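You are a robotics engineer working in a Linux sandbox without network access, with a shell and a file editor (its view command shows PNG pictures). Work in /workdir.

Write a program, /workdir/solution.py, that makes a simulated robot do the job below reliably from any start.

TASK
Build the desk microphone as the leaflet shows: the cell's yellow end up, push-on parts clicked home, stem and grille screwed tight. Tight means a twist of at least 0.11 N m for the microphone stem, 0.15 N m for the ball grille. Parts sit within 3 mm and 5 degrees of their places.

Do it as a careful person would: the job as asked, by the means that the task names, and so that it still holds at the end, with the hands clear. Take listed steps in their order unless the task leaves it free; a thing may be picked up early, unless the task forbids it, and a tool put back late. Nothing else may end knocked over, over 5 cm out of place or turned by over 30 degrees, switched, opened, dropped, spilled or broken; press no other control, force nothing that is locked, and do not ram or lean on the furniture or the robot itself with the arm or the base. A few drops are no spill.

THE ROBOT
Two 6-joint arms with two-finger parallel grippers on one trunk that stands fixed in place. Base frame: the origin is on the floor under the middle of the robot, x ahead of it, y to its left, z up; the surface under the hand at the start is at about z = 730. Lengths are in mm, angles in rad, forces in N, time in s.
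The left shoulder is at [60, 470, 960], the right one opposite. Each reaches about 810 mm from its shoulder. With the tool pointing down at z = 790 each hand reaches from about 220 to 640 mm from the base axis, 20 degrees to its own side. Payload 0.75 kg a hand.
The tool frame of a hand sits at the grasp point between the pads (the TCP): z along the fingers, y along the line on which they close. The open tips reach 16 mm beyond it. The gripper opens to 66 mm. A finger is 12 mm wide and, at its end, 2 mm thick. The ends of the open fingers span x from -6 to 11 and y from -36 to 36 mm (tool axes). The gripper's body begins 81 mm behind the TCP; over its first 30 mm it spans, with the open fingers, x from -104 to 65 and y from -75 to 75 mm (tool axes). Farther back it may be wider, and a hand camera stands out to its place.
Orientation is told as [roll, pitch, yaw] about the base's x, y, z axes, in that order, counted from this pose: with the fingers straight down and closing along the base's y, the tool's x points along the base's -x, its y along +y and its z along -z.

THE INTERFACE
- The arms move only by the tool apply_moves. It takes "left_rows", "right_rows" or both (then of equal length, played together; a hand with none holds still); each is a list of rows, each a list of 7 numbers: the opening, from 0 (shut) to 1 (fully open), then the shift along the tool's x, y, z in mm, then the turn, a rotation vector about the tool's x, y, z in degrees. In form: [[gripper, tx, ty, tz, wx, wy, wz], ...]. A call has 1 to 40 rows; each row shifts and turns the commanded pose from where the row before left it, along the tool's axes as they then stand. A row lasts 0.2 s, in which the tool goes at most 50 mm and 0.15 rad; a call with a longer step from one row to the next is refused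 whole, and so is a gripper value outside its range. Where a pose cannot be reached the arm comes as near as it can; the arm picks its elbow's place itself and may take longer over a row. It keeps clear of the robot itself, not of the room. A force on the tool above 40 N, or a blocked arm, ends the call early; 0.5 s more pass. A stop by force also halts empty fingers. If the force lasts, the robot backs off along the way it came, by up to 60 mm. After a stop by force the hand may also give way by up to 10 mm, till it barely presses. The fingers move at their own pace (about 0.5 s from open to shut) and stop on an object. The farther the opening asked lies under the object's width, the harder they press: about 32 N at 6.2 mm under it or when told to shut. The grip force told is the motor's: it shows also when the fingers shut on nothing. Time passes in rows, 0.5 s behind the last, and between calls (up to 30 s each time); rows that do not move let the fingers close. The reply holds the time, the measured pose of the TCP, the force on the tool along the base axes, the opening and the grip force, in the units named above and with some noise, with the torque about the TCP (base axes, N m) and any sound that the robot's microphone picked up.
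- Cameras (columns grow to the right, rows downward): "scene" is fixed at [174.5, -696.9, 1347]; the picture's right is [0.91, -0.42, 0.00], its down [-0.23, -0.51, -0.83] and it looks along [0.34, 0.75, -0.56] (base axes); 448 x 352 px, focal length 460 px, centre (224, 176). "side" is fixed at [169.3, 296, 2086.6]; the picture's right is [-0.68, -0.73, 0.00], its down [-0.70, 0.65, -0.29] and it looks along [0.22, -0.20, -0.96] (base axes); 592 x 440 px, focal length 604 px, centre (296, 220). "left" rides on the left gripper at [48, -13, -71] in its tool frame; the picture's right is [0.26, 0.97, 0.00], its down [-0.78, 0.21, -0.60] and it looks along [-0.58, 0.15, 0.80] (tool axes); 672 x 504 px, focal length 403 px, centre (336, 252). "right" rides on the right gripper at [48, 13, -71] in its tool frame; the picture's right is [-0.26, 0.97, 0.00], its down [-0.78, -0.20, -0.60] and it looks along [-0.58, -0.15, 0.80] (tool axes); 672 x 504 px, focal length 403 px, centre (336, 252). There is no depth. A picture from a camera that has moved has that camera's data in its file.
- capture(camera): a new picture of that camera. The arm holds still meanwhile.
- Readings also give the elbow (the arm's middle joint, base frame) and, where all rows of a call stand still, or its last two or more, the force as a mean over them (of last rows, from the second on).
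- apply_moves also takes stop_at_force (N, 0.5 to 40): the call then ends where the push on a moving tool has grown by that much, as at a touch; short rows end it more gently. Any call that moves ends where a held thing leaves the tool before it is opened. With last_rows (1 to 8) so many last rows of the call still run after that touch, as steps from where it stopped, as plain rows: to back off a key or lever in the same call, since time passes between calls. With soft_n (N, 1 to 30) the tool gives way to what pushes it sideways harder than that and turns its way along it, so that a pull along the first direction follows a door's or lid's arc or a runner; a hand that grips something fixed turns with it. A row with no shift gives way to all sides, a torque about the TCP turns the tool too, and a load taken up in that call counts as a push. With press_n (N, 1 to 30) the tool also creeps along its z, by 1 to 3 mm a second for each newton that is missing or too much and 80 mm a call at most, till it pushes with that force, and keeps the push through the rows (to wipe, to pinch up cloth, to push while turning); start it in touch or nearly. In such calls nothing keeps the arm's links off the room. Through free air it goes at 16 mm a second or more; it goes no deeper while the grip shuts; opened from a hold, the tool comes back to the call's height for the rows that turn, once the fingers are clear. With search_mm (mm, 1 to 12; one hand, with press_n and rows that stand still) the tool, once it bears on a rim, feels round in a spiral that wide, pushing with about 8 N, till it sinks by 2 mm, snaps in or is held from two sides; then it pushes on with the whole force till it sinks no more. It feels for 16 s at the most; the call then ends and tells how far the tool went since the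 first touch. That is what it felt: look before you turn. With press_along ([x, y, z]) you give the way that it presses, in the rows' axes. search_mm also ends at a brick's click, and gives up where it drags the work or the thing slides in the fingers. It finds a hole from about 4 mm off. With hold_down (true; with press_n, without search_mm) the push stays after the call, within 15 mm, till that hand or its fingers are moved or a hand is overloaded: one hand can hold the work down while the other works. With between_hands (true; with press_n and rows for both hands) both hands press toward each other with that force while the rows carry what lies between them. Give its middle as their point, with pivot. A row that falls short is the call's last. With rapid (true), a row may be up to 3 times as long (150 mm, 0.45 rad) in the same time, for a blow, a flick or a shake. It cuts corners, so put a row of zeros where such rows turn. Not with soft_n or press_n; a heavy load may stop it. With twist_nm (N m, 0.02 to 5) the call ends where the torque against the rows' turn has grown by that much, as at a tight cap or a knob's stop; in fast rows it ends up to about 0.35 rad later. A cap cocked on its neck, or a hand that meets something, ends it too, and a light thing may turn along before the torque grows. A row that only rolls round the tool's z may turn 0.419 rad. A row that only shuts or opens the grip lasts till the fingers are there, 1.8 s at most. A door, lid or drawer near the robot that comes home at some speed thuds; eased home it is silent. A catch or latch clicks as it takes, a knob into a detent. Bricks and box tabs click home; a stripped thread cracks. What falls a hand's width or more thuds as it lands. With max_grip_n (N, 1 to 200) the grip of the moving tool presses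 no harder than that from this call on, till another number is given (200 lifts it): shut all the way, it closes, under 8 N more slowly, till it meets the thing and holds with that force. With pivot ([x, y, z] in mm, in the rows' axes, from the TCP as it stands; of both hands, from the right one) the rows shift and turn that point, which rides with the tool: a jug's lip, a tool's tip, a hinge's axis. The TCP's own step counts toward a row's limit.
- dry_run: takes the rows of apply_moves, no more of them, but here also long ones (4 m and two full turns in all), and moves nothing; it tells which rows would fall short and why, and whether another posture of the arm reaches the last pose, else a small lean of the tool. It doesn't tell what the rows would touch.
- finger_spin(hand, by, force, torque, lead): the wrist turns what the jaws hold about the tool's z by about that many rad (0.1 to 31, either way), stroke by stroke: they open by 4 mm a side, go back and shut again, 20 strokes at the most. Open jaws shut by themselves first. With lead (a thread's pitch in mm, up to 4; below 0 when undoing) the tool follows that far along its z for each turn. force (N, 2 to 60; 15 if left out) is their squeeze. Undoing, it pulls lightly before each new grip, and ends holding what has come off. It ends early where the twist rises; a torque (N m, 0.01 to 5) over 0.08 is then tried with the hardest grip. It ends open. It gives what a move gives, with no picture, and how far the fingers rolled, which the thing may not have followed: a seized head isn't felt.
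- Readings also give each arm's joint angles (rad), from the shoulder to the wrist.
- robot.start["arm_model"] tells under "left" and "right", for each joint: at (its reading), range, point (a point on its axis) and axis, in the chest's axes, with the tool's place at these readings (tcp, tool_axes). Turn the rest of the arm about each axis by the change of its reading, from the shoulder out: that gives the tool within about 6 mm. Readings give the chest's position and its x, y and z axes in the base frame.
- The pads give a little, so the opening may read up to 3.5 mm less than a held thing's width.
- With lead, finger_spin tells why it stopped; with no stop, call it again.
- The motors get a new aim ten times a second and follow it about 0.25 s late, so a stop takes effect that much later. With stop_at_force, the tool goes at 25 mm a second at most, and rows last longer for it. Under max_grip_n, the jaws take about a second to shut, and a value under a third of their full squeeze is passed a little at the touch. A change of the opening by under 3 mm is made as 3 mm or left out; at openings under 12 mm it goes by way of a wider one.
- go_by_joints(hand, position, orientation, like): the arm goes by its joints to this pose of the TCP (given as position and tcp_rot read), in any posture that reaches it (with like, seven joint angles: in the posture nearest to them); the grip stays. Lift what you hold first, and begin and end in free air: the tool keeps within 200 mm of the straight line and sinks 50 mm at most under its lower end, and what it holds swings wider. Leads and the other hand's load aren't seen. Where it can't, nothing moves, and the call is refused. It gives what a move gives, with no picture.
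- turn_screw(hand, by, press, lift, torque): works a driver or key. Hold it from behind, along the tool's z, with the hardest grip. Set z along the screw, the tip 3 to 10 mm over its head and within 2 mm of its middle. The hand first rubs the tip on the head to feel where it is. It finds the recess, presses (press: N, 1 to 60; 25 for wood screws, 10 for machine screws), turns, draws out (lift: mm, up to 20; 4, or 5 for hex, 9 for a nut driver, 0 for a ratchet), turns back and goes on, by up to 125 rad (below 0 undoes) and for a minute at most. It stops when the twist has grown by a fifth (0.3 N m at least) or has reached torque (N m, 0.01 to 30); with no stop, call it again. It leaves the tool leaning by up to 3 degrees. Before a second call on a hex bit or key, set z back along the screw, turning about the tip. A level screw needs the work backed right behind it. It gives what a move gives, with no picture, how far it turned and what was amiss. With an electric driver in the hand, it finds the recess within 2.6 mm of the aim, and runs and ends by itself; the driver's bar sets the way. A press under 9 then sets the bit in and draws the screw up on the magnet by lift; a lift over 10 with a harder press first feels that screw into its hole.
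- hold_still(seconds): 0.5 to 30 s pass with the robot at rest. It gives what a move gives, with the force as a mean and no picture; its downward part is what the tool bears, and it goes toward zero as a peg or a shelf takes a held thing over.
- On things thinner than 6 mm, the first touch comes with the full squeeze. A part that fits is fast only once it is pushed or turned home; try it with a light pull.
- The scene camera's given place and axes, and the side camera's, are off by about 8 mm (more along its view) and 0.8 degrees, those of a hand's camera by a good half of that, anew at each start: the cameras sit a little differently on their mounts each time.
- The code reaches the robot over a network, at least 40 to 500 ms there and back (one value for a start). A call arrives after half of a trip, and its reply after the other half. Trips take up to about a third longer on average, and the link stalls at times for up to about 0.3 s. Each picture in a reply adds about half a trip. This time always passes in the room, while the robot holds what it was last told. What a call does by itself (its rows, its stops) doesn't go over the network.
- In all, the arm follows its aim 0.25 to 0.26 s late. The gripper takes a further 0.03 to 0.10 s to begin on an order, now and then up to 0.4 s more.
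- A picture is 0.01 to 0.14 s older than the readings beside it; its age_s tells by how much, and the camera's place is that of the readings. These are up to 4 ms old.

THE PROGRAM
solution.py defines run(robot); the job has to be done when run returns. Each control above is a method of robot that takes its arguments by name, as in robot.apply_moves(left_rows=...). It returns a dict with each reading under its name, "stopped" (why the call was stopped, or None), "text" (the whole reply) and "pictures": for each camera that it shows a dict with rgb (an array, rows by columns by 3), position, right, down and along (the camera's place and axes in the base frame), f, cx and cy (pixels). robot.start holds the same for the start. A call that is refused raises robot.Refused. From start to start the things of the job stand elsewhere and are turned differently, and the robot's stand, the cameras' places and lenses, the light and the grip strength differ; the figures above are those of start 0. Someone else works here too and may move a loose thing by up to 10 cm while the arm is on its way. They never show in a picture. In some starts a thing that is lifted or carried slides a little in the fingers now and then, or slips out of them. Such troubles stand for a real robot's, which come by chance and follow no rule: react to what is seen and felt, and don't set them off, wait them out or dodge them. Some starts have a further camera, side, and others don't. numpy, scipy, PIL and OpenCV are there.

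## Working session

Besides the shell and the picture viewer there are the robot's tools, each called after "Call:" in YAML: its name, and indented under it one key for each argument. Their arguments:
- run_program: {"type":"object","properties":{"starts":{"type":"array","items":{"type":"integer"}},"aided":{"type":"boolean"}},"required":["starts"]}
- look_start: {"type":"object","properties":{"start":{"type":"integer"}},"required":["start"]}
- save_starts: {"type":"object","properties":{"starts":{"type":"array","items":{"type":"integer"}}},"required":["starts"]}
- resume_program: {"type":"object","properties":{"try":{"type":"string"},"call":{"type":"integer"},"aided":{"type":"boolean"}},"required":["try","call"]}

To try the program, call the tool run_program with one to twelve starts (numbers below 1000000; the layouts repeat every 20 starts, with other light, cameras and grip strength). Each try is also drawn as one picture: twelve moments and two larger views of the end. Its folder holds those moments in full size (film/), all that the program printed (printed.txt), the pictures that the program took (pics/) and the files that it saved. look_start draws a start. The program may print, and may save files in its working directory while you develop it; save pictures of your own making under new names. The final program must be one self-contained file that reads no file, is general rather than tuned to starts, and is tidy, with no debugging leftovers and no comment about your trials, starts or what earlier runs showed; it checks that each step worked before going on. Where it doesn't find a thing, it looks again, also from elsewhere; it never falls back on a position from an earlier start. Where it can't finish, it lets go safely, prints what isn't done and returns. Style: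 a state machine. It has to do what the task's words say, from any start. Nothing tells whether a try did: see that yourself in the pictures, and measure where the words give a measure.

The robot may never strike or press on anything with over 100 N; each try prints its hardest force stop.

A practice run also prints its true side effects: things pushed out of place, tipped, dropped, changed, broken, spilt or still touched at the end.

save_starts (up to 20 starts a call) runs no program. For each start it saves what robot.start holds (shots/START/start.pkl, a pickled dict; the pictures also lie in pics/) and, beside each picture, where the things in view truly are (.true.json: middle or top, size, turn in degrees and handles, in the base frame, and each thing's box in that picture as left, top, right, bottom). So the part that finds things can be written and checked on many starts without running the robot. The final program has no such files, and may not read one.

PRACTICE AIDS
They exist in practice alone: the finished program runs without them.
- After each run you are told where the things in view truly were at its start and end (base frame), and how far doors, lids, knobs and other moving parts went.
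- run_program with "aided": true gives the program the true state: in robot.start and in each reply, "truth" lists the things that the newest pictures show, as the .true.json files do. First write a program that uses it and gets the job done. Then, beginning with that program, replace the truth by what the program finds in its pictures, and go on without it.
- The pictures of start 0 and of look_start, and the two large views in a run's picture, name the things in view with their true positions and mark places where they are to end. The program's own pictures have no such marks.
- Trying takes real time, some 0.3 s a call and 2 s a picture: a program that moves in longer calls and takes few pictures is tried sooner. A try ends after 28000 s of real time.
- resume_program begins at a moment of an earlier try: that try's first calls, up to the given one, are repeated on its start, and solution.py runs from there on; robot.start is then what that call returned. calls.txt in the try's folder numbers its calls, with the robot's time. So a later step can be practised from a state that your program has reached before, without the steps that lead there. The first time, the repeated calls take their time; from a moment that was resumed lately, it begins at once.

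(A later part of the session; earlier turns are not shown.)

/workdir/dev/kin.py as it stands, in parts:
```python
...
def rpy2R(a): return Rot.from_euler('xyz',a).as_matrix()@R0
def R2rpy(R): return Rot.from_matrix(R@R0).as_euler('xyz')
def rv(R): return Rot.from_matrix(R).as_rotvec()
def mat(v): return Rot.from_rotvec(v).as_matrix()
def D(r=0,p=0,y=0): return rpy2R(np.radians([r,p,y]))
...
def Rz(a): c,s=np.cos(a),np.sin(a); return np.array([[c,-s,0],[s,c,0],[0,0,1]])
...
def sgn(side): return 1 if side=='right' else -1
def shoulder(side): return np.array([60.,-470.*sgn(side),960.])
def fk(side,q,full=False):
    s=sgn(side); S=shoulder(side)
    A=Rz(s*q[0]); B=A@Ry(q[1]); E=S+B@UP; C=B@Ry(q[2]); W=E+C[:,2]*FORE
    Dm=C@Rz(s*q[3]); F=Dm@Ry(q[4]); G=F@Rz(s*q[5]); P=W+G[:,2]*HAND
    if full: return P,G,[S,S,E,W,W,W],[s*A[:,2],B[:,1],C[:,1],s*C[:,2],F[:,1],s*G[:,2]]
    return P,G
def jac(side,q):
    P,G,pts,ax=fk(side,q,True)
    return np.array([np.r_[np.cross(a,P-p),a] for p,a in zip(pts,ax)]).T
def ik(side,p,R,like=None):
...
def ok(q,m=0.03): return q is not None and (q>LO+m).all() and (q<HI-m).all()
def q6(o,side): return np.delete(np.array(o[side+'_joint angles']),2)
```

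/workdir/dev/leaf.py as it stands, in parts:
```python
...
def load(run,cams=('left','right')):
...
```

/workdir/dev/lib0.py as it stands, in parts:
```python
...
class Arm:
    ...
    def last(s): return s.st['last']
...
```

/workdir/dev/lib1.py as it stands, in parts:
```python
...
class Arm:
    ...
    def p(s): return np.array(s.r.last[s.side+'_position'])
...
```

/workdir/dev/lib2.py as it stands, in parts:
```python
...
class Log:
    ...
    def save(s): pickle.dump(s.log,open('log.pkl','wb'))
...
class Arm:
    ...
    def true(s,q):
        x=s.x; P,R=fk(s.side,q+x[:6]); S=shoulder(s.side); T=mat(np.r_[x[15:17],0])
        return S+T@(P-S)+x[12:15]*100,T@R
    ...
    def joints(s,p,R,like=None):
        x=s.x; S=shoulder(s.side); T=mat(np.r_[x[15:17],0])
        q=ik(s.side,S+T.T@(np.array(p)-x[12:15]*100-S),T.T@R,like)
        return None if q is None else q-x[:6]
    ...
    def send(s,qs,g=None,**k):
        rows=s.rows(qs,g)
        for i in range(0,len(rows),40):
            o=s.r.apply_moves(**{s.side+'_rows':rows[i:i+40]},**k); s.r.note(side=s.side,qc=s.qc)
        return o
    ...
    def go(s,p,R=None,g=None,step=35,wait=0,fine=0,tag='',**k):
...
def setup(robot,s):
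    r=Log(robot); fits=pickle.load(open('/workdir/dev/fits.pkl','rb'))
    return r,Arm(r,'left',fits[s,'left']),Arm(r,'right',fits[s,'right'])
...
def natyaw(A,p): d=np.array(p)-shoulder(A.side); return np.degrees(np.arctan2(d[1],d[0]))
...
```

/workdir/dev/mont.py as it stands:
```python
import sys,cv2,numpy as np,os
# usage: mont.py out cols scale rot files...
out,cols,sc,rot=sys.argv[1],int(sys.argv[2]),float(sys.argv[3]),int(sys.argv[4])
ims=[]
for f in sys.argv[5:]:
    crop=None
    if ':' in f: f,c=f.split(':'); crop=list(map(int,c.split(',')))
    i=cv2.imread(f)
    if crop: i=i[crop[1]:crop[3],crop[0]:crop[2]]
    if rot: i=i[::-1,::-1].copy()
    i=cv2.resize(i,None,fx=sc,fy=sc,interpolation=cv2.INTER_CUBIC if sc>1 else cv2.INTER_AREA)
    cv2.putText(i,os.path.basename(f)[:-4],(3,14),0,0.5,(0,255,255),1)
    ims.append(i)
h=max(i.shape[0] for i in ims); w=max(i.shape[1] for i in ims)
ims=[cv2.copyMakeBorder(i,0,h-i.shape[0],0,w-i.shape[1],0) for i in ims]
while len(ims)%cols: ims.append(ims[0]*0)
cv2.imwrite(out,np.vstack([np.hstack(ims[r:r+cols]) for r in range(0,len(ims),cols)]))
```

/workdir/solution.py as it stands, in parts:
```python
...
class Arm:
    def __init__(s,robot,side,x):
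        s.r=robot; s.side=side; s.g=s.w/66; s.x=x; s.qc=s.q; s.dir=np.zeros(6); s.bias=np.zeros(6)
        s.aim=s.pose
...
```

View /workdir/v/a.png

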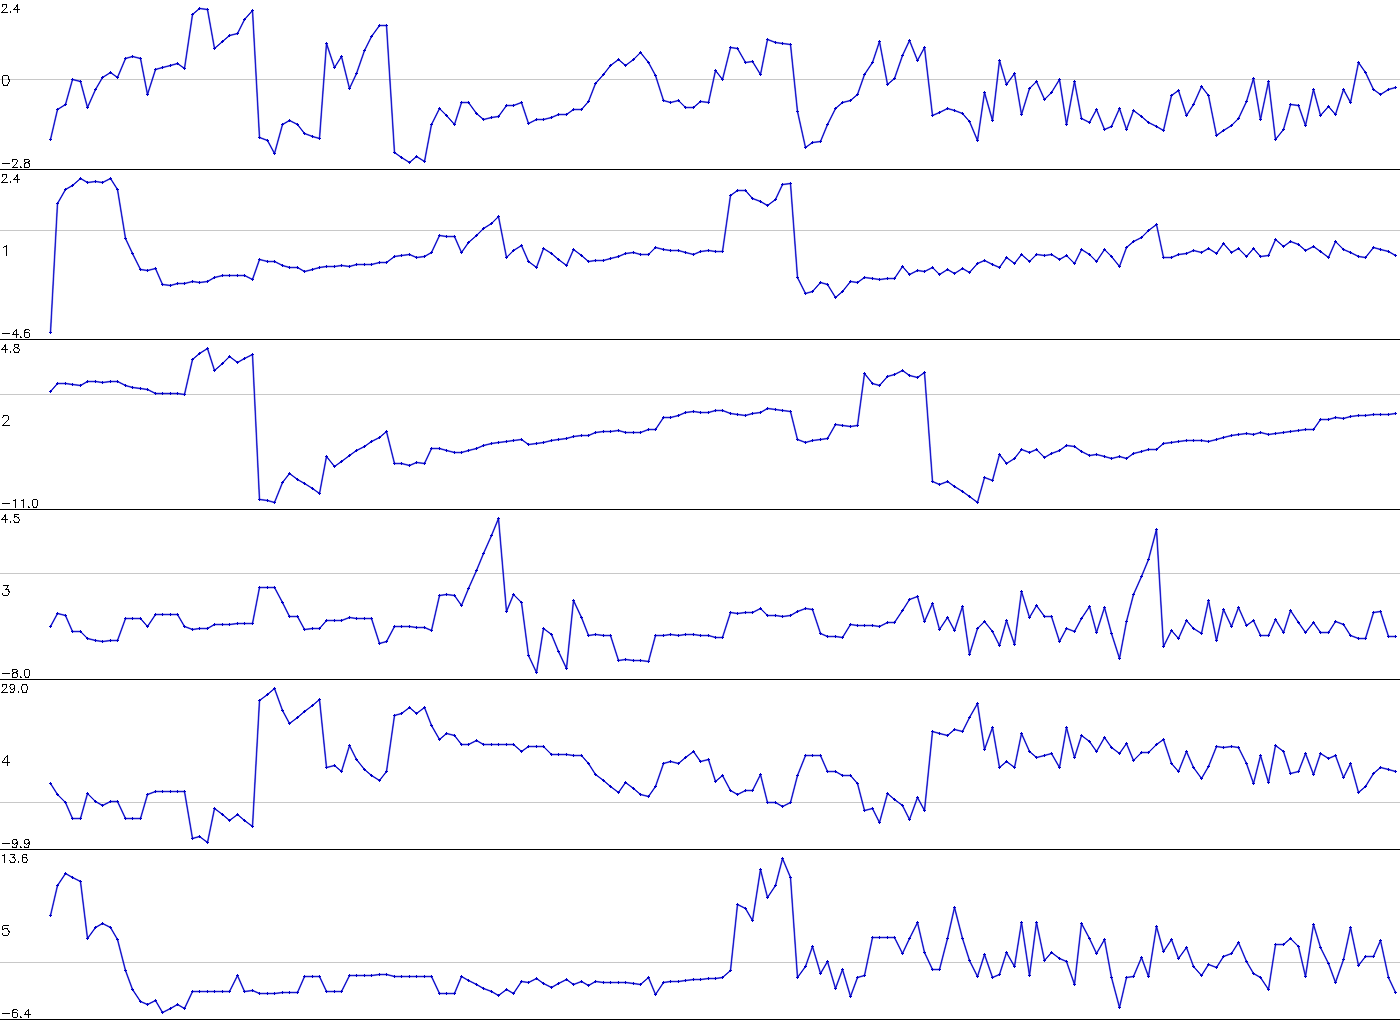

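```bash
cd /workdir; cat > dev/x_4.py <<'E'
def run(robot):
    r,L,R=setup(robot,11)
    try: main(r,L,R)
    finally: r.save()
def descend(A,t,Rr,tip,hs,mode,gain):
    bias=np.zeros(6); off=np.zeros(3); errs=[]
    for i,h in enumerate(hs):
        q=A.joints(t+[0,0,h]+off-Rr@tip,Rr)+bias
        if i==0: A.send(list(np.linspace(A.qc,q,5)[1:]))
        else: A.send([q])
        P,Rm=A.pose; e=t+[0,0,h]-(P+Rm@tip); errs.append(e)
        if mode=='cart': off[:2]+=gain*e[:2]
        else:
            _,_,pts,ax=fk(A.side,A.q+A.x[:6],True); P0,R1=fk(A.side,A.q+A.x[:6]); T=P0+R1@tip
            js=[3,4] if mode=='wrist' else [0,4]
            J=np.array([np.cross(ax[j],T-pts[j])[:2] for j in js]).T
            bias[js]+=gain*np.linalg.solve(J,e[:2])
    A.aim=A.true(A.qc)
    return np.array(errs),np.degrees(rv(Rm@Rr.T))
def main(r,L,R):
    R.go([300,-330,1020],D()); rng=np.random.default_rng(0); tip=np.array([0,0,60.])
    L.say=lambda *a:0
    for mode,gain in (('cart',0.5),('cart',0.9),('wrist',0.5),('wrist',0.9),('j1',0.7)):
        E=[];W=[]
        for k in range(10):
            t=np.array([rng.uniform(300,380),rng.uniform(50,250),rng.uniform(790,860)]); yaw=natyaw(L,t); Rr=D(0,0,yaw)
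            L.go(t+[0,0,60+50],Rr)
            e,w=descend(L,t,Rr,tip,[20,17,14,11,8,6,4,2,0,-2],mode,gain); E.append(e@Rz(np.radians(yaw))); W.append(w)
        E=np.array(E); print(mode,gain,'\n rad',np.sqrt((E[:,:,0]**2).mean(0)),'\n tan',np.sqrt((E[:,:,1]**2).mean(0)),'\n z',E[:,:,2].mean(0),E[:,-1,2].std(),'mean0',E[:,0].mean(0),'rot',np.sqrt((np.array(W)**2).mean(0)))
E
cat dev/kin.py dev/lib2.py dev/x_4.py > solution.py
```

```text
(no output)
```

Call:
run_program:
  starts: [11]
  aided: true

```text
start 11: the program ran to its end; ended at 557 s after 551 calls; force stops 0; side effects: none; picture: runs/008_start11/film.png
truly, at the start (base frame, mm): microphone cell middle [466.0, -96.0, 765.0], turned 103.0 degrees; channel colour ring middle [497.0, -271.0, 745.0], turned 168.0 degrees; gain wheel knob middle [333.0, 108.0, 748.0], turned -64.0 degrees; talk button cap middle [298.0, 245.0, 748.0], turned 142.0 degrees; microphone stem middle [379.0, 137.0, 750.0], turned 169.0 degrees; microphone barrel middle [412.0, 305.0, 756.0], turned 50.0 degrees; ball grille middle [306.0, -217.0, 768.0], turned -7.0 degrees; microphone capsule middle [518.0, -322.0, 753.0], turned -51.0 degrees; microphone base middle [423.0, 0.0, 758.0], turned -90.0 degrees; microphone work board middle [478.0, 0.0, 750.0], turned -90.0 degrees; microphone leaflet middle [642.0, 0.0, 873.0], turned -90.0 degrees
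truly, at the end (base frame, mm): microphone cell middle [466.0, -96.0, 765.0], turned 103.0 degrees; channel colour ring middle [497.0, -271.0, 745.0], turned 168.0 degrees; gain wheel knob middle [333.0, 108.0, 748.0], turned -64.0 degrees; talk button cap middle [298.0, 245.0, 748.0], turned 142.0 degrees; microphone stem middle [379.0, 137.0, 750.0], turned 169.0 degrees; microphone barrel middle [412.0, 305.0, 756.0], turned 50.0 degrees; ball grille middle [306.0, -217.0, 768.0], turned -7.0 degrees; microphone capsule middle [518.0, -322.0, 753.0], turned -51.0 degrees; microphone base middle [423.0, 0.0, 758.0], turned -90.0 degrees; microphone work board middle [478.0, 0.0, 750.0], turned -90.0 degrees; microphone leaflet middle [642.0, 0.0, 873.0], turned -90.0 degrees
1 r  at [ 298.1 -329.7 1021.4] err [-1.9  0.3  1.4] [ 0.7  0.  -0.2] F [3.3, 2.3, 1.1] Tz -0.08 w 66.1 0.1 
cart 0.5 
 rad [3.65 1.28 0.82 0.74 0.59 0.52 0.65 0.59 0.4  0.6 ] 
 tan [1.41 1.39 1.17 0.72 0.69 0.64 0.66 0.61 0.65 0.7 ] 
 z [-5.14 -3.71 -4.31 -4.82 -4.63 -4.71 -4.84 -5.03 -5.06 -4.8 ] 1.0684865728776116 mean0 [-3.6   1.09 -5.14] rot [0.66 0.24 0.13]
cart 0.9 
 rad [3.69 0.7  1.1  0.59 0.92 0.58 0.64 0.58 0.65 0.78] 
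 tan [1.9  1.4  0.9  0.81 0.65 0.65 0.6  0.54 0.45 0.51] 
 z [-5.5  -2.71 -4.29 -5.12 -5.2  -4.76 -5.08 -4.89 -4.47 -4.88] 0.98852094857976 mean0 [-3.61  1.58 -5.5 ] rot [0.62 0.12 0.11]
wrist 0.5 
 rad [3.65 2.29 0.81 0.48 0.61 0.6  0.64 0.62 0.7  0.47] 
 tan [2.05 1.19 0.88 0.74 0.72 0.74 0.59 0.53 0.57 0.51] 
 z [-4.97 -4.69 -4.34 -4.58 -4.29 -4.06 -4.23 -4.52 -4.82 -5.02] 0.6571562909346611 mean0 [-3.56  1.78 -4.97] rot [0.29 0.14 0.25]
wrist 0.9 
 rad [3.46 0.86 0.68 0.72 0.62 0.31 0.7  1.01 0.99 0.65] 
 tan [2.4  0.93 0.65 0.67 0.66 0.61 0.45 0.69 0.7  0.67] 
 z [-4.31 -3.94 -4.18 -4.18 -4.62 -4.36 -4.2  -4.08 -4.24 -4.17] 0.6302082902195053 mean0 [-3.32  2.03 -4.31] rot [0.25 0.26 0.33]
j1 0.7 
 rad [3.22 1.44 0.65 0.65 0.64 0.43 0.41 0.36 0.41 0.49] 
 tan [1.58 1.06 0.92 0.76 0.47 0.59 0.53 0.44 0.48 0.5 ] 
 z [-5.06 -4.6  -4.6  -4.95 -4.45 -4.15 -4.08 -4.35 -4.4  -4.33] 0.5498545905136472 mean0 [-3.15  1.15 -5.06] rot [0.26 0.42 0.21]
```

```bash
cd /workdir; cat > dev/lib3.py <<'E'
CAMR={'left':mat([-0.5441,-0.4188,1.2639]),'right':mat([-0.4487,-0.5827,1.7593])}
CAMT={'left':np.array([48.0,-12.7,-70.6]),'right':np.array([48.0,12.7,-70.6])}
np.set_printoptions(suppress=True,linewidth=200,precision=2)
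Z=np.array([0,0,1.])
class Log:
    def __init__(s,robot):
        s.r=robot; s.log=[]; s.last=robot.start; s.Refused=robot.Refused; s.add('start',{},robot.start)
    def add(s,n,k,o):
        d={a:b for a,b in o.items() if a!='pictures'}
        d['pictures']={c:{**{a:b for a,b in p.items() if a!='rgb'},'png':cv2.imencode('.png',p['rgb'][:,:,::-1])[1]} for c,p in o.get('pictures',{}).items()}
        s.log.append(dict(name=n,args=k,out=d))
    def __getattr__(s,n):
        f=getattr(s.r,n)
        def g(**k):
            o=f(**k); s.add(n,k,o)
            if 'left_position' in o: s.last=o
            return o
        return g
    def note(s,**k): s.log[-1].update(k)
    def save(s): pickle.dump(s.log,open('log.pkl','wb'))
class Arm:
    def __init__(s,robot,side,x):
        s.r=robot; s.side=side; s.g=min(1,s.w/66); s.x=x; s.qc=s.q; s.off=np.zeros(3); s.tip=np.array([0,0,15.75])
    @property
    def w(s): return s.r.last[s.side+'_width']
    @property
    def q(s):
        o=s.r.last; q=q6(o,s.side); p=np.array(o[s.side+'_position']); R=rpy2R(o[s.side+'_tcp_rot'])
        for i in range(2):
            P,G=fk(s.side,q); W=np.r_[[1/0.05]*3,[1/0.0006]*3]
            A=np.vstack([jac(s.side,q)*W[:,None],np.eye(6)/0.001]); b=np.r_[np.r_[p-P,rv(R@G.T)]*W,(q6(o,s.side)-q)/0.001]
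            q=q+np.linalg.lstsq(A,b,rcond=None)[0]
        return q
    def true(s,q):
        x=s.x; P,R=fk(s.side,q+x[:6]); S=shoulder(s.side); T=mat(np.r_[x[15:17],0])
        return S+T@(P-S)+x[12:15]*100,T@R
    @property
    def pose(s): return s.true(s.q)
    @property
    def at(s): P,R=s.pose; return P+R@s.tip
    def joints(s,t,R,like=None):
        x=s.x; S=shoulder(s.side); T=mat(np.r_[x[15:17],0])
        q=ik(s.side,S+T.T@(np.array(t)-R@s.tip-x[12:15]*100-S),T.T@R,like)
        return None if q is None else q-x[:6]
    def send(s,qs,g=None,**k):
        if g is not None: s.g=g
        rows=[]
        for q in qs:
            assert ok(q,0),('unreachable',q)
            p0,R0_=fk(s.side,s.qc); p1,R1=fk(s.side,q)
            rows.append([float(v) for v in np.r_[s.g,R0_.T@(p1-p0),np.degrees(rv(R0_.T@R1))]]); s.qc=q
        for i in range(0,len(rows),40):
            o=s.r.apply_moves(**{s.side+'_rows':rows[i:i+40]},**k); s.r.note(side=s.side,qc=s.qc,g=s.g)
        return o
    def jump(s,t,R,q=None,tag='jump'):
        if q is None: q=s.joints(t,R)
        P,G=fk(s.side,q); s.qc=q; s.t=np.array(t,float); s.R=R; s.off=np.zeros(3)
        o=s.r.go_by_joints(hand=s.side,position=P.tolist(),orientation=R2rpy(G).tolist(),like=np.insert(q,2,0).tolist()); s.r.note(side=s.side,qc=s.qc,g=s.g)
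        s.say(tag,o); return o
    def go(s,t,R=None,g=None,step=30,wait=0,tag=None,**k):
        if R is None: R=s.R
        s.t=np.array(t,float); s.R=R
        P0,R0_=s.true(s.qc); p0=P0+R0_@s.tip; w=rv(R0_.T@R); d=s.t+s.off-p0
        n=max(1,int(np.ceil(max(np.linalg.norm(d)/step,np.linalg.norm(w)/0.1))))
        qs=[s.joints(p0+d*i/n,R0_@mat(w*i/n),s.qc) for i in range(1,n+1)]
        o=s.send(qs+[qs[-1]]*wait,g,**k)
        if tag: s.say(tag,o)
        return o
    def down(s,t,hs,tag='down',zfix=True):
        for i,h in enumerate(hs):
            o=s.go(t+Z*h,step=15); e=s.t-s.at
            s.off[:2]+=0.7*e[:2]
            if zfix: s.off[2]+=0.6*e[2]
        s.say(tag,o); return o
    def say(s,tag,o):
        P,R=s.pose; extra={k:v for k,v in o.items() if not k.startswith(('left','right','chest')) and k not in ('text','clock','truth','pictures') and v is not None}
        print(len(s.r.log)-1,s.side[0],tag,'at',s.at.round(1),'err',(s.at-s.t).round(1),np.degrees(rv(R@s.R.T)).round(1),'F',o[s.side+'_ft_force'],'Tz',o[s.side+'_wrist_torque'][2],'w',o[s.side+'_width'],extra or '')
    def cap(s,cam=None,tag=''):
        o=s.r.capture(camera=cam or s.side); p=o['pictures'][cam or s.side]
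        if cam is None:
            c=s.side; Rr=np.array([p['right'],p['down'],p['along']]).T@CAMR[c].T; q=ik(c,p['position']-Rr@CAMT[c],Rr,like=s.q)
            P,R=s.true(q); s.r.note(side=c,tag=tag,P=P,R=R,Pc=P+R@(CAMT[c]+s.x[6:9]*100),Rc=R@mat(s.x[9:12])@CAMR[c])
        return o
    def grip(s,g,tag='grip',**k):
        o=s.send([s.qc],g=g,**k); s.say(tag,o); return o
    def relax(s):
        s.off[:2]=0; s.off[2]=0; s.go(s.at)
    def resync(s):
        s.qc=s.q; s.off=np.zeros(3); s.t=s.at
def things(o): 
    t=o['truth']; t=t['things'] if isinstance(t,dict) else t
    return {a['name'].split()[-1]:a for a in t}
def setup(robot,s):
    r=Log(robot); fits=pickle.load(open('/workdir/dev/fits.pkl','rb'))
    return r,Arm(r,'left',fits[s,'left']),Arm(r,'right',fits[s,'right'])
def resume(robot,s,run,call):
    log=pickle.load(open(f'/workdir/runs/{run}/log.pkl','rb'))[:call+1]
    if 'left_position' not in robot.start: robot.start.update({k:v for k,v in [e['out'] for e in log if 'left_position' in e['out']][-1].items() if k!='pictures'})
    r,L,R=setup(robot,s); r.log=log
    for A in (L,R):
        es=[e for e in log if e.get('side')==A.side and 'qc' in e]
        if es: A.qc=es[-1]['qc']; A.g=es[-1]['g']
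        A.t=A.at; A.R=A.pose[1]
    return r,L,R
def natyaw(A,p): d=np.array(p)-shoulder(A.side); return np.degrees(np.arctan2(d[1],d[0]))
def tr(r,names,cam='side'):
    o=r.capture(camera=cam); T=things(o); print('   ',{n:(T[n]['centre'],T[n]['yaw'],T[n]['tilt']) for n in names.split() if n in T}); return T
def V(*a): return np.array(a,float)
def park(A): A.tip=V(0,0,0); t=V(250,-400*sgn(A.side),1000); A.jump(t,D(0,0,natyaw(A,t)))
def pick(A,p,zt,w,x=3,zb=740,R=None):
    A.tip=V(x,0,15.75); p=V(p[0],p[1],zt); R=D(0,0,natyaw(A,p)) if R is None else R
    A.jump(p+Z*100,R); A.grip(min(1,(w+18)/66)); A.go(p+Z*45); A.cap()
    A.down(p,[30,24,18,12,8,4,2,0]); A.grip(0); A.cap()
    P,Rm=A.pose; A.tip=Rm.T@(V(p[0],p[1],zb)-P); A.tip[1]=0; print('tip',A.tip); A.t=A.at
    A.go(A.at+Z*70); A.cap()
def hover(A,t,R=None,h=60):
    R=D(0,0,natyaw(A,t)) if R is None else R
    A.jump(t+Z*h,R); A.down(t,[24,19,15,11,8,6,4,2.5]); A.cap()
def push(A,t,hs):
    for h in hs:
        o=A.go(t+Z*h,tag=f'h{h}')
        if o['stopped'] or o.get('heard'): break
    return o
def leave(A,w,h=70):
    A.relax(); A.grip(min(1,(w+14)/66)); A.go(A.at+Z*h,step=12)
E
cat > dev/x_5.py <<'E'
def run(robot):
    r,L,R=setup(robot,11)
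    try: main(r,L,R)
    finally: r.save()
def stand(A,c,yaw,rad,length,h,spot,phi=25):
    a=Rz(np.radians(yaw))@V(1,0,0); g=V(c[0],c[1],740+rad)+a*(h-length/2)
    Rg=D(0,phi,yaw); A.tip=V(2,0,8)
    print('grasp q',A.joints(g,Rg))
    A.jump(g+Z*100,Rg); A.grip((2*rad+20)/66); A.go(g+Z*50); A.cap(); A.down(g,[30,24,18,12,8,4,2,0]); A.grip(0); A.cap()
    P,Rm=A.pose; A.tip=Rm.T@(g-a*h-P); A.tip[1]=0; A.go(A.at+Z*120); A.cap()
    Rs=mat(np.cross(a,Z)*np.pi/2)@Rm; best=[]
    for y in range(0,360,10):
        Rr=Rz(np.radians(y))@Rs
        q=A.joints(spot,Rr,like=np.array([0,0,0,0,1,0]))
        if ok(q,0.2) and abs(q[4])>0.45 and q[2]>0.6: best.append((abs(q[3])+0.2*abs(q[5]),y,q))
    _,y,q=min(best); Rr=Rz(np.radians(y))@Rs; print(y,q)
    A.jump(spot+Z*90,Rr,A.joints(spot+Z*90,Rr,q)); A.cap(); A.down(spot,[24,18,12,8,5,3]); push(A,spot,[1,-1,-3]); A.cap()
    A.grip((2*rad+20)/66); A.cap(); A.go(A.at+Z*90,step=10); A.cap()
def main(r,L,R):
    T=things(r.last); c=lambda n:np.array(T[n]['centre'])
    park(R)
    st=c('base')*[1,1,0]+[22,0,767]; Rr=D(0,-12,natyaw(L,st)); L.tip=V(3,0,15.75)
    L.jump(st+Z*70,Rr); L.grip(0.45); L.down(st,[30,24,18,12,8,4,2,0]); L.grip(0)
    goal=V(325,-10,767)
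    for i in range(8):
        e=goal-L.at; e[2]=0
        if np.linalg.norm(e)<4: break
        L.go(L.t+e*min(1,30/np.linalg.norm(e))+Z*(767-L.at[2])*0.5,step=6,tag='drag')
    leave(L,10); park(L); T.update(tr(r,'base stem barrel cap knob'))
    b=c('base')*[1,1,0]; Rb=Rz(np.radians(T['base']['yaw']+90))
    for n,post,top in (('cap',[-24,-28,0],772),('knob',[-24,28,0],775.3)):
        pick(L,c(n),744,22); t=b+Rb@post+Z*top
        hover(L,t); push(L,t,[0,-3,-6,-9,-12,-15,-18,-21,-25,-29,-33]); L.cap(); leave(L,22)
    park(L); T.update(tr(r,'base stem barrel cap knob')); print(T['stem'],T['barrel'])
    L.tip=V(0,0,0)
    for n in ('stem','barrel'):
        t=c(n)+V(-20,0,130); L.jump(t,D()); L.cap()
E
cat dev/kin.py dev/lib3.py dev/x_5.py > solution.py
```

```text
(no output)
```

Call:
run_program:
  starts: [11]
  aided: true

```text
start 11: the program crashed; ended at 46 s after 39 calls; force stops 0; side effects: mic talk is still touched; picture: runs/009_start11/film.png
truly, at the start (base frame, mm): microphone cell middle [466.0, -96.0, 765.0], turned 103.0 degrees; channel colour ring middle [497.0, -271.0, 745.0], turned 168.0 degrees; gain wheel knob middle [333.0, 108.0, 748.0], turned -64.0 degrees; talk button cap middle [298.0, 245.0, 748.0], turned 142.0 degrees; microphone stem middle [379.0, 137.0, 750.0], turned 169.0 degrees; microphone barrel middle [412.0, 305.0, 756.0], turned 50.0 degrees; ball grille middle [306.0, -217.0, 768.0], turned -7.0 degrees; microphone capsule middle [518.0, -322.0, 753.0], turned -51.0 degrees; microphone base middle [423.0, 0.0, 758.0], turned -90.0 degrees; microphone work board middle [478.0, 0.0, 750.0], turned -90.0 degrees; microphone leaflet middle [642.0, 0.0, 873.0], turned -90.0 degrees
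truly, at the end (base frame, mm): microphone cell middle [466.0, -96.0, 765.0], turned 103.0 degrees; channel colour ring middle [497.0, -271.0, 745.0], turned 168.0 degrees; gain wheel knob middle [333.0, 108.0, 748.0], turned -64.0 degrees; talk button cap middle [294.0, 250.0, 808.0], turned 143.0 degrees; microphone stem middle [378.0, 134.0, 750.0], turned -101.0 degrees; microphone barrel middle [396.0, 318.0, 756.0], turned 140.0 degrees; ball grille middle [306.0, -217.0, 768.0], turned -7.0 degrees; microphone capsule middle [518.0, -322.0, 753.0], turned -51.0 degrees; microphone base middle [302.0, -18.0, 758.0], turned -78.0 degrees; microphone work board middle [478.0, 0.0, 750.0], turned -90.0 degrees; microphone leaflet middle [642.0, 0.0, 873.0], turned -90.0 degrees
02 w 30.0 
12 l grip at [446.8  -1.6 768.2] err [ 1.8 -1.6  1.2] [ 0.9  0.9 -0.1] F [0.8, -2.1, 4.2] Tz 0.01 w 9.1 
13 l drag at [440.2   5.5 768.5] err [25.2  7.5  2.1] [-0.  -0.6  2. ] F [16.2, -12.2, -0.7] Tz 0.04 w 9.1 
14 l drag at [426.2  13.  768.7] err [40.9 19.1  3.1] [ 0.3 -1.   3.5] F [17.3, -8.0, 1.8] Tz -0.01 w 9.1 
15 l drag at [406.8  12.2 768.3] err [50.7 24.9  3.5] [ 0.7 -1.3  4.3] F [15.0, -1.1, 3.4] Tz -0.04 w 9.1 
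16 l drag at [380.1   3.8 768.5] err [53.  24.3  4.4] [ 0.9 -1.1  4.4] F [16.8, -1.9, 3.4] Tz -0.07 w 9.1 
17 l drag at [352.4  -6.7 768.3] err [54.4 21.1  5. ] [ 0.8 -1.1  4.3] F [14.9, -0.5, 5.0] Tz -0.01 w 9.1 
18 l drag at [326.1 -12.6 768.5] err [55.5 18.5  5.8] [ 0.6 -1.1  4.5] F [13.8, -0.4, 4.4] Tz 0.01 w 9.1 
20 l grip at [323.1 -11.8 766. ] err [-3.1  0.9 -2.5] [0.3 0.1 0.1] F [1.0, -2.0, 6.6] Tz 0.05 w 24.3 
22 l jump at [250.  399.2 997.6] err [ 0.  -0.8 -2.4] [ 0.3  0.8 -0. ] F [3.4, -1.4, 1.1] Tz 0.03 w 24.3 
    {'stem': ([378.0, 134.0, 750.0], -101.0, 90), 'barrel': ([396.0, 318.0, 756.0], 140.0, 90), 'cap': ([298.0, 245.0, 748.0], 142.0, 0), 'knob': ([333.0, 108.0, 748.0], -64.0, 0)}
24 l jump at [293.8 250.6 839.8] err [-4.2  5.6 -4.2] [0.8 0.8 0.2] F [-3.9, 2.2, 1.0] Tz 0.02 w 24.3 
25 l grip at [294.3 250.1 839.2] err [-3.7  5.1 -4.8] [0.8 0.8 0.1] F [-2.6, 2.1, 0.5] Tz 0.03 w 40.3 
35 l down at [299.7 242.9 744.5] err [ 1.7 -2.1  0.5] [0.4 0.3 0.1] F [-0.7, 0.3, 2.2] Tz 0.06 w 40.3 
36 l grip at [299.7 243.1 744.2] err [ 1.7 -1.9  0.2] [0.4 0.3 0.1] F [-0.4, -0.7, 1.7] Tz 0.03 w 20.9 
tip [ 5.47  0.   19.94]
Traceback (most recent call last):
  File "solution.py", line 168, in run
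    try: main(r,L,R)
         ~~~~^^^^^^^
  File "solution.py", line 198, in main
    hover(L,t); push(L,t,[0,-3,-6,-9,-12,-15,-18,-21,-25,-29,-33]); L.cap(); leave(L,22)
    ~~~~~^^^^^
  File "solution.py", line 158, in hover
    A.jump(t+Z*h,R); A.down(t,[24,19,15,11,8,6,4,2.5]); A.cap()
    ~~~~~~^^^^^^^^^
  File "solution.py", line 97, in jump
    P,G=fk(s.side,q); s.qc=q; s.t=np.array(t,float); s.R=R; s.off=np.zeros(3)
        ~~^^^^^^^^^^
  File "solution.py", line 18, in fk
    A=Rz(s*q[0]); B=A@Ry(q[1]); E=S+B@UP; C=B@Ry(q[2]); W=E+C[:,2]*FORE
           ~^^^
TypeError: 'NoneType' object is not subscriptable
```

```bash
cd /workdir/dev; cat > seq.py <<'E'
import sys
from kin import *
np.set_printoptions(suppress=True,linewidth=200,precision=1)
log=pickle.load(open(f'../runs/{sys.argv[1]}/log.pkl','rb'))
for i in range(int(sys.argv[2]),min(len(log),int(sys.argv[3])+1)):
    e=log[i]
    if 'qc' not in e: print(i,e['name']); continue
    s=e['side']; o=e['out']; P,G=fk(s,e['qc']); p=np.array(o[s+'_position'])
    print(i,e['name'][:5],o['clock'],p,'lag',p-P,'dq',(q6(o,s)-e['qc'])*1e3,'F',o[s+'_ft_force'],'T',o[s+'_wrist_torque'],o[s+'_width'])
E
python seq.py 009_start11 22 38; cd ..; python dev/mont.py v/a.png 2 1.5 0 runs/009_start11/pics/*side.png runs/009_start11/film/$(ls runs/009_start11/film | tail -1); ls runs/009_start11/film runs/009_start11/pics
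```

```text
22 go_by 31.0 [253.  404.9 997.6] lag [ 0.1 -0.8 -2.3] dq [ 5.1 13.4 -1.7 -1.8  3.7  1.5] F [3.4, -1.4, 1.1] T [0.0, -0.07, 0.03] 24.3
23 capture
24 go_by 32.9 [299.8 250.  855. ] lag [-3.9  5.5 -4.2] dq [-3.9  0.8 17.   0.5  3.6 -0.5] F [-3.9, 2.2, 1.0] T [0.06, 0.05, 0.02] 24.3
25 apply 34.0 [300.3 249.5 854.4] lag [-3.4  5.  -4.8] dq [-3.9  5.8 13.  -1.5  1.6 -0.5] F [-2.6, 2.1, 0.5] T [0.0, 0.03, 0.03] 40.3
26 apply 35.3 [301.5 244.7 802.7] lag [-1.2  1.3 -1.3] dq [ 2.   4.   0.8 -6.6  5.6  5.6] F [0.3, -0.2, 1.2] T [0.06, 0.05, -0.02] 40.3
27 capture
28 apply 36.8 [301.5 244.1 787.6] lag [-0.9  1.1 -1.3] dq [ 1.9  2.8 -0.5 -5.7  4.   5.6] F [0.4, -1.7, 1.4] T [0.05, 0.01, -0.01] 40.3
29 apply 37.7 [300.7 244.5 781.7] lag [-2.3  2.4 -2. ] dq [ 1.7  3.8  4.3 -5.7  4.2  5.4] F [-0.4, 1.2, 1.0] T [0.05, 0.04, -0.04] 40.3
30 apply 38.6 [300.2 244.2 776. ] lag [-4.   3.4 -2.4] dq [ 1.7  2.2  9.9 -3.7  4.2  5.4] F [-1.9, 2.9, 1.3] T [0.06, 0.05, -0.01] 40.3
31 apply 39.5 [300.  244.  770.5] lag [-5.7  4.4 -2.4] dq [ 2.6 -0.3 13.5 -1.7  4.1  6.4] F [-2.6, 2.6, 2.1] T [0.04, 0.04, 0.08] 40.3
32 apply 40.4 [301.9 242.5 767.3] lag [-5.4  4.  -1.8] dq [ 3.9 -1.  11.7 -1.7  7.6  7.7] F [-2.2, 2.5, 1.9] T [0.08, 0.02, 0.02] 40.3
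33 apply 41.3 [302.5 241.4 763.3] lag [-5.   2.9 -1.6] dq [ 4.6  0.2  9.3 -1.7  7.8  8.4] F [-3.2, 1.5, 1.1] T [0.04, 0.1, 0.03] 40.3
34 apply 42.2 [303.1 240.9 761.7] lag [-4.2  1.8 -0.9] dq [ 5.8  0.9  6.7 -1.7  6.7  9.6] F [-1.6, 1.0, 1.0] T [0.06, 0.09, 0.04] 40.3
35 apply 43.1 [303.7 240.3 759.3] lag [-2.9  0.2 -0.8] dq [ 6.7  2.9  1.8 -3.8  6.6 10.5] F [-0.7, 0.3, 2.2] T [0.07, 0.06, 0.06] 40.3
36 apply 44.2 [303.7 240.5 759. ] lag [-2.9  0.4 -1.1] dq [ 6.7  2.9  1.8 -1.8  4.6  9.5] F [-0.4, -0.7, 1.7] T [0.06, 0.03, 0.03] 20.9
37 capture
38 apply 45.8 [301.8 247.  818.9] lag [ -6.6   5.8 -11.3] dq [-0.1 24.4 16.1  5.5 -7.2 -6.6] F [-0.3, 0.1, -3.2] T [-0.04, -0.05, -0.01] 20.9
runs/009_start11/film:
00_0s.png
01_6s.png
02_11s.png
03_11s.png
04_17s.png
05_23s.png
06_29s.png
07_34s.png
08_39s.png
09_39s.png
10_46s.png
11_46s.png

runs/009_start11/pics:
000_left.json
000_left.png
000_right.json
000_right.png
000_scene.json
000_scene.png
000_side.json
000_side.png
028_side.json
028_side.png
033_left.json
033_left.png
044_left.json
044_left.png
047_left.json
047_left.png
```

View /workdir/v/a.png

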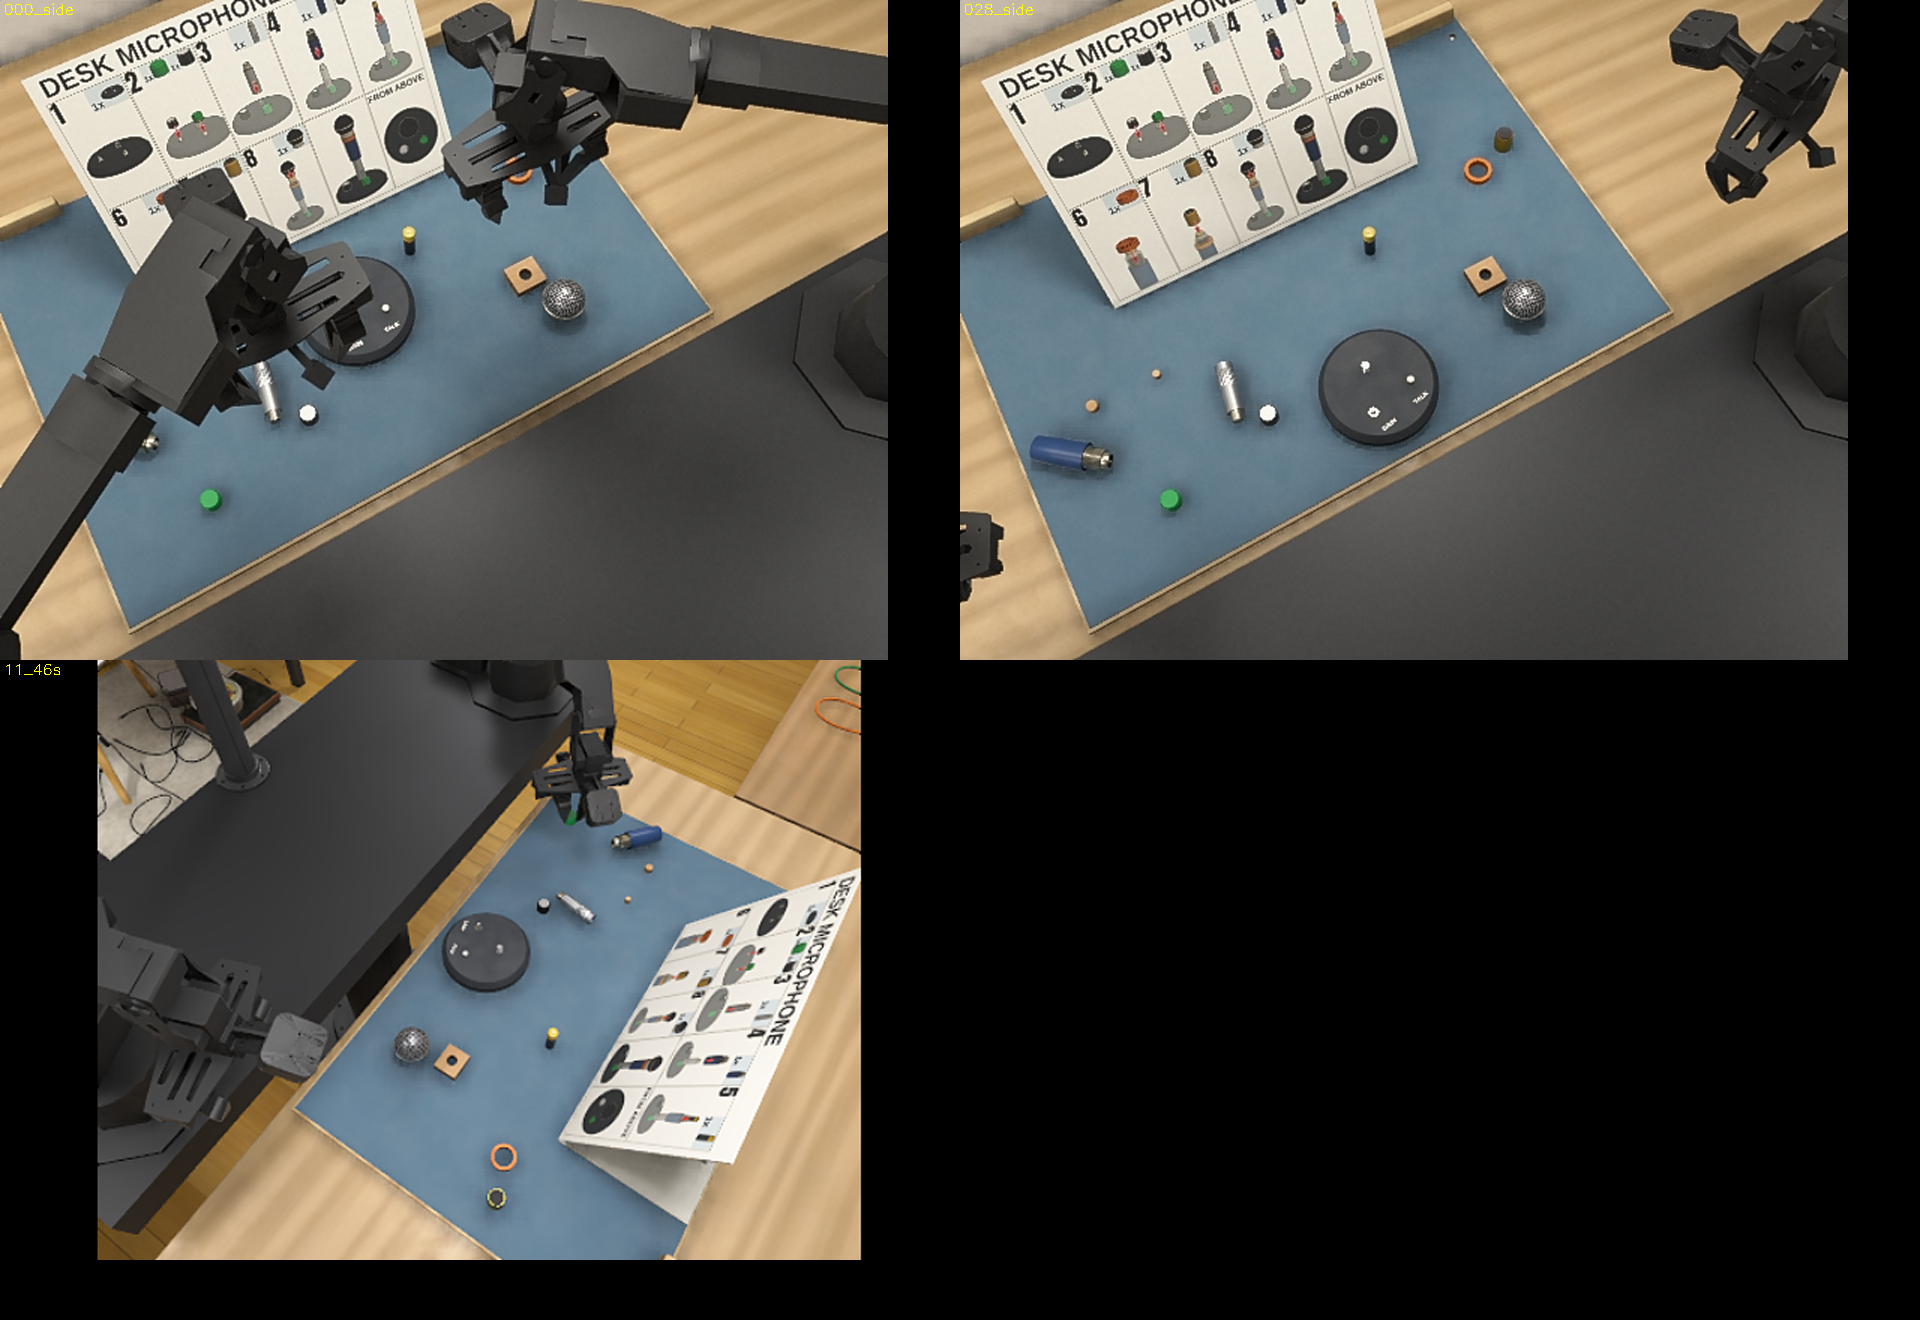

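```bash
cd /workdir; python - <<'E'
s=open('dev/lib3.py').read()
a=s.index("    def go(s,t,R=None"); b=s.index("    def say(")
s=s[:a]+'''    def go(s,t,R=None,g=None,step=30,wait=0,tag=None,**k):
        if R is None: R=s.R
        p0,R0_=s.t,s.R; s.t=np.array(t,float); s.R=R
        w=rv(R0_.T@R); d=s.t-p0
        n=max(1,int(np.ceil(max(np.linalg.norm(d)/step,np.linalg.norm(w)/0.1))))
        qs=np.array([s.joints(p0+d*i/n,R0_@mat(w*i/n),s.qc) for i in range(n+1)])
        cmd=list(qs[1:]+s.bias+PLAY*np.clip(np.diff(qs,axis=0)/0.003,-1,1)-SAG)
        if k.pop('close',False): cmd[-1]=qs[-1]+s.bias+PLAY*np.clip((qs[-1]+s.bias-s.q)/0.004,-1,1)-SAG
        o=s.send(cmd+[cmd[-1]]*wait,g,**k)
        if tag: s.say(tag,o)
        return o
    def down(s,t,hs,tag='down'):
        for i,h in enumerate(hs):
            o=s.go(t+Z*h,step=15,close=i<2); e=s.t-s.at
            if i==0: continue
            P,R,pts,ax=fk(s.side,s.q+s.x[:6],True); T=P+R@s.tip
            J=np.array([np.cross(a,T-p) for a,p in zip(ax,pts)]).T
            js=[1,3,4] if abs(R[2,2])>0.9 and abs(s.qc[4])>0.5 else [0,1,4] if abs(np.linalg.det(J[:,[0,1,4]]))>abs(np.linalg.det(J[:,[0,1,2]])) else [0,1,2]
            s.bias[js]+=0.7*np.linalg.solve(J[:,js],e*[1,1,0.5])
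        s.say(tag,o); return o
'''+s[b:]
s=s.replace("s.off=np.zeros(3)","s.bias=np.zeros(6)").replace("s.off[:2]=0; s.off[2]=0; s.go(s.at)","s.t=s.at; s.R=s.pose[1]; s.bias=np.zeros(6); s.send(list(np.linspace(s.qc,s.q-SAG,4)[1:]))")
s=s.replace("Z=np.array([0,0,1.])","Z=np.array([0,0,1.]); PLAY=np.array([4,11,8,4,3,4])*1e-3; SAG=np.array([0,9,0,0,3,0])*1e-3")
s=s.replace("o=r.capture(camera=cam); T=things(o);","T=things(r.capture(camera='scene')); T.update(things(r.capture(camera='side')));")
open('dev/lib3.py','w').write(s)
s=open('dev/x_5.py').read()
a=s.index("    park(L); T.update(tr(r,'base stem barrel cap knob')); print")
s=s[:a]+'''    park(L); T.update(tr(r,'base stem barrel cap knob'))
    stand(L,c('stem'),169,10.5,72,50,V(290,130,740)); park(L); T.update(tr(r,'base stem barrel'))
    stand(L,c('barrel'),230,15.5,87,50,V(290,240,740)); park(L); T.update(tr(r,'base stem barrel'))
'''
s=s.replace("A.tip[1]=0; A.go(A.at+Z*120)","A.tip[1]=0; A.t=A.at; A.go(A.at+Z*120)").replace("A.grip((2*rad+20)/66); A.cap(); A.go(A.at+Z*90","A.relax(); A.grip((2*rad+20)/66); A.cap(); A.go(A.at+Z*90")
open('dev/x_5.py','w').write(s)
E
cat dev/kin.py dev/lib3.py dev/x_5.py > solution.py
```

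```text
(no output)
```

Call:
run_program:
  starts: [11]
  aided: true

```text
start 11: the program crashed; ended at 48 s after 42 calls; force stops 0; side effects: mic talk is still touched; picture: runs/010_start11/film.png
truly, at the start (base frame, mm): microphone cell middle [466.0, -96.0, 765.0], turned 103.0 degrees; channel colour ring middle [497.0, -271.0, 745.0], turned 168.0 degrees; gain wheel knob middle [333.0, 108.0, 748.0], turned -64.0 degrees; talk button cap middle [298.0, 245.0, 748.0], turned 142.0 degrees; microphone stem middle [379.0, 137.0, 750.0], turned 169.0 degrees; microphone barrel middle [412.0, 305.0, 756.0], turned 50.0 degrees; ball grille middle [306.0, -217.0, 768.0], turned -7.0 degrees; microphone capsule middle [518.0, -322.0, 753.0], turned -51.0 degrees; microphone base middle [423.0, 0.0, 758.0], turned -90.0 degrees; microphone work board middle [478.0, 0.0, 750.0], turned -90.0 degrees; microphone leaflet middle [642.0, 0.0, 873.0], turned -90.0 degrees
truly, at the end (base frame, mm): microphone cell middle [466.0, -96.0, 765.0], turned 103.0 degrees; channel colour ring middle [497.0, -271.0, 745.0], turned 168.0 degrees; gain wheel knob middle [333.0, 108.0, 748.0], turned -64.0 degrees; talk button cap middle [297.0, 245.0, 819.0], turned 142.0 degrees; microphone stem middle [378.0, 134.0, 750.0], turned -101.0 degrees; microphone barrel middle [427.0, 293.0, 756.0], turned -40.0 degrees; ball grille middle [306.0, -217.0, 768.0], turned -7.0 degrees; microphone capsule middle [518.0, -322.0, 753.0], turned -51.0 degrees; microphone base middle [296.0, -19.0, 758.0], turned -77.0 degrees; microphone work board middle [478.0, 0.0, 750.0], turned -90.0 degrees; microphone leaflet middle [642.0, 0.0, 873.0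], turned -90.0 degrees
drag at [420.5  14.4 768.1] err [35.  21.7  1.8] [-0.4 -1.7  3.2] F [15.4, -4.8, -2.3] Tz 0.06 w 9.1 
15 l drag at [397.    8.2 767.9] err [40.5 22.9  2.2] [-0.1 -1.5  3.4] F [15.2, -4.7, -2.5] Tz -0.06 w 9.1 
16 l drag at [366.4  -1.8 768.3] err [39.  20.2  3. ] [-0.  -1.4  3.2] F [13.6, -4.9, -1.8] Tz -0.03 w 9.1 
17 l drag at [343.1  -7.  768.1] err [45.1 20.8  3.4] [-0.4 -1.7  3.5] F [16.3, -4.0, -1.3] Tz -0.01 w 9.1 
18 l drag at [318.9 -14.  768.3] err [39.  16.8  4.2] [-0.6 -1.6  3. ] F [13.5, -5.0, -0.3] Tz -0.06 w 9.1 
19 l drag at [318.7 -14.1 768.3] err [32.7 12.7  4.8] [-0.7 -1.4  2.5] F [11.6, -3.9, -0.1] Tz 0.02 w 9.1 
20 l drag at [318.6 -14.1 768.2] err [26.2  8.5  5.3] [-0.8 -1.4  2. ] F [9.8, -5.0, 0.3] Tz 0.08 w 9.1 
22 l grip at [318.3 -13.4 767.3] err [-0.2  0.7 -0.9] [ 0.1  0.1 -0.1] F [0.9, -0.3, 1.5] Tz 0.02 w 24.3 
24 l jump at [249.7 399.4 997.5] err [-0.3 -0.6 -2.5] [ 0.5  0.6 -0.1] F [3.3, -1.5, 1.5] Tz -0.05 w 24.3 
    {'stem': ([378.0, 134.0, 750.0], -101.0, 90), 'barrel': ([427.0, 293.0, 756.0], -40.0, 90), 'cap': ([298.0, 245.0, 748.0], 142.0, 0), 'knob': ([333.0, 108.0, 748.0], -64.0, 0)}
27 l jump at [293.6 250.3 839.7] err [-4.4  5.3 -4.3] [0.8 0.9 0.1] F [-2.9, 2.6, 0.1] Tz -0.1 w 24.3 
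28 l grip at [293.6 250.1 839. ] err [-4.4  5.1 -5. ] [1.  0.8 0.1] F [-2.6, 2.7, 0.4] Tz -0.04 w 40.3 
38 l down at [298.9 244.2 744. ] err [ 0.9 -0.8  0. ] [-0.2 -0.2 -0.3] F [0.7, 0.2, 2.3] Tz -0.07 w 40.3 
39 l grip at [298.8 244.2 743.9] err [ 0.8 -0.8 -0.1] [-0.2 -0.2 -0.2] F [0.5, -0.6, 4.5] Tz -0.08 w 20.9 
tip [ 4.15  0.   19.67]
Traceback (most recent call last):
  File "solution.py", line 173, in run
    try: main(r,L,R)
         ~~~~^^^^^^^
  File "solution.py", line 203, in main
    hover(L,t); push(L,t,[0,-3,-6,-9,-12,-15,-18,-21,-25,-29,-33]); L.cap(); leave(L,22)
    ~~~~~^^^^^
  File "solution.py", line 163, in hover
    A.jump(t+Z*h,R); A.down(t,[24,19,15,11,8,6,4,2.5]); A.cap()
    ~~~~~~^^^^^^^^^
  File "solution.py", line 97, in jump
    P,G=fk(s.side,q); s.qc=q; s.t=np.array(t,float); s.R=R; s.bias=np.zeros(6)
        ~~^^^^^^^^^^
  File "solution.py", line 18, in fk
    A=Rz(s*q[0]); B=A@Ry(q[1]); E=S+B@UP; C=B@Ry(q[2]); W=E+C[:,2]*FORE
           ~^^^
TypeError: 'NoneType' object is not subscriptable
```

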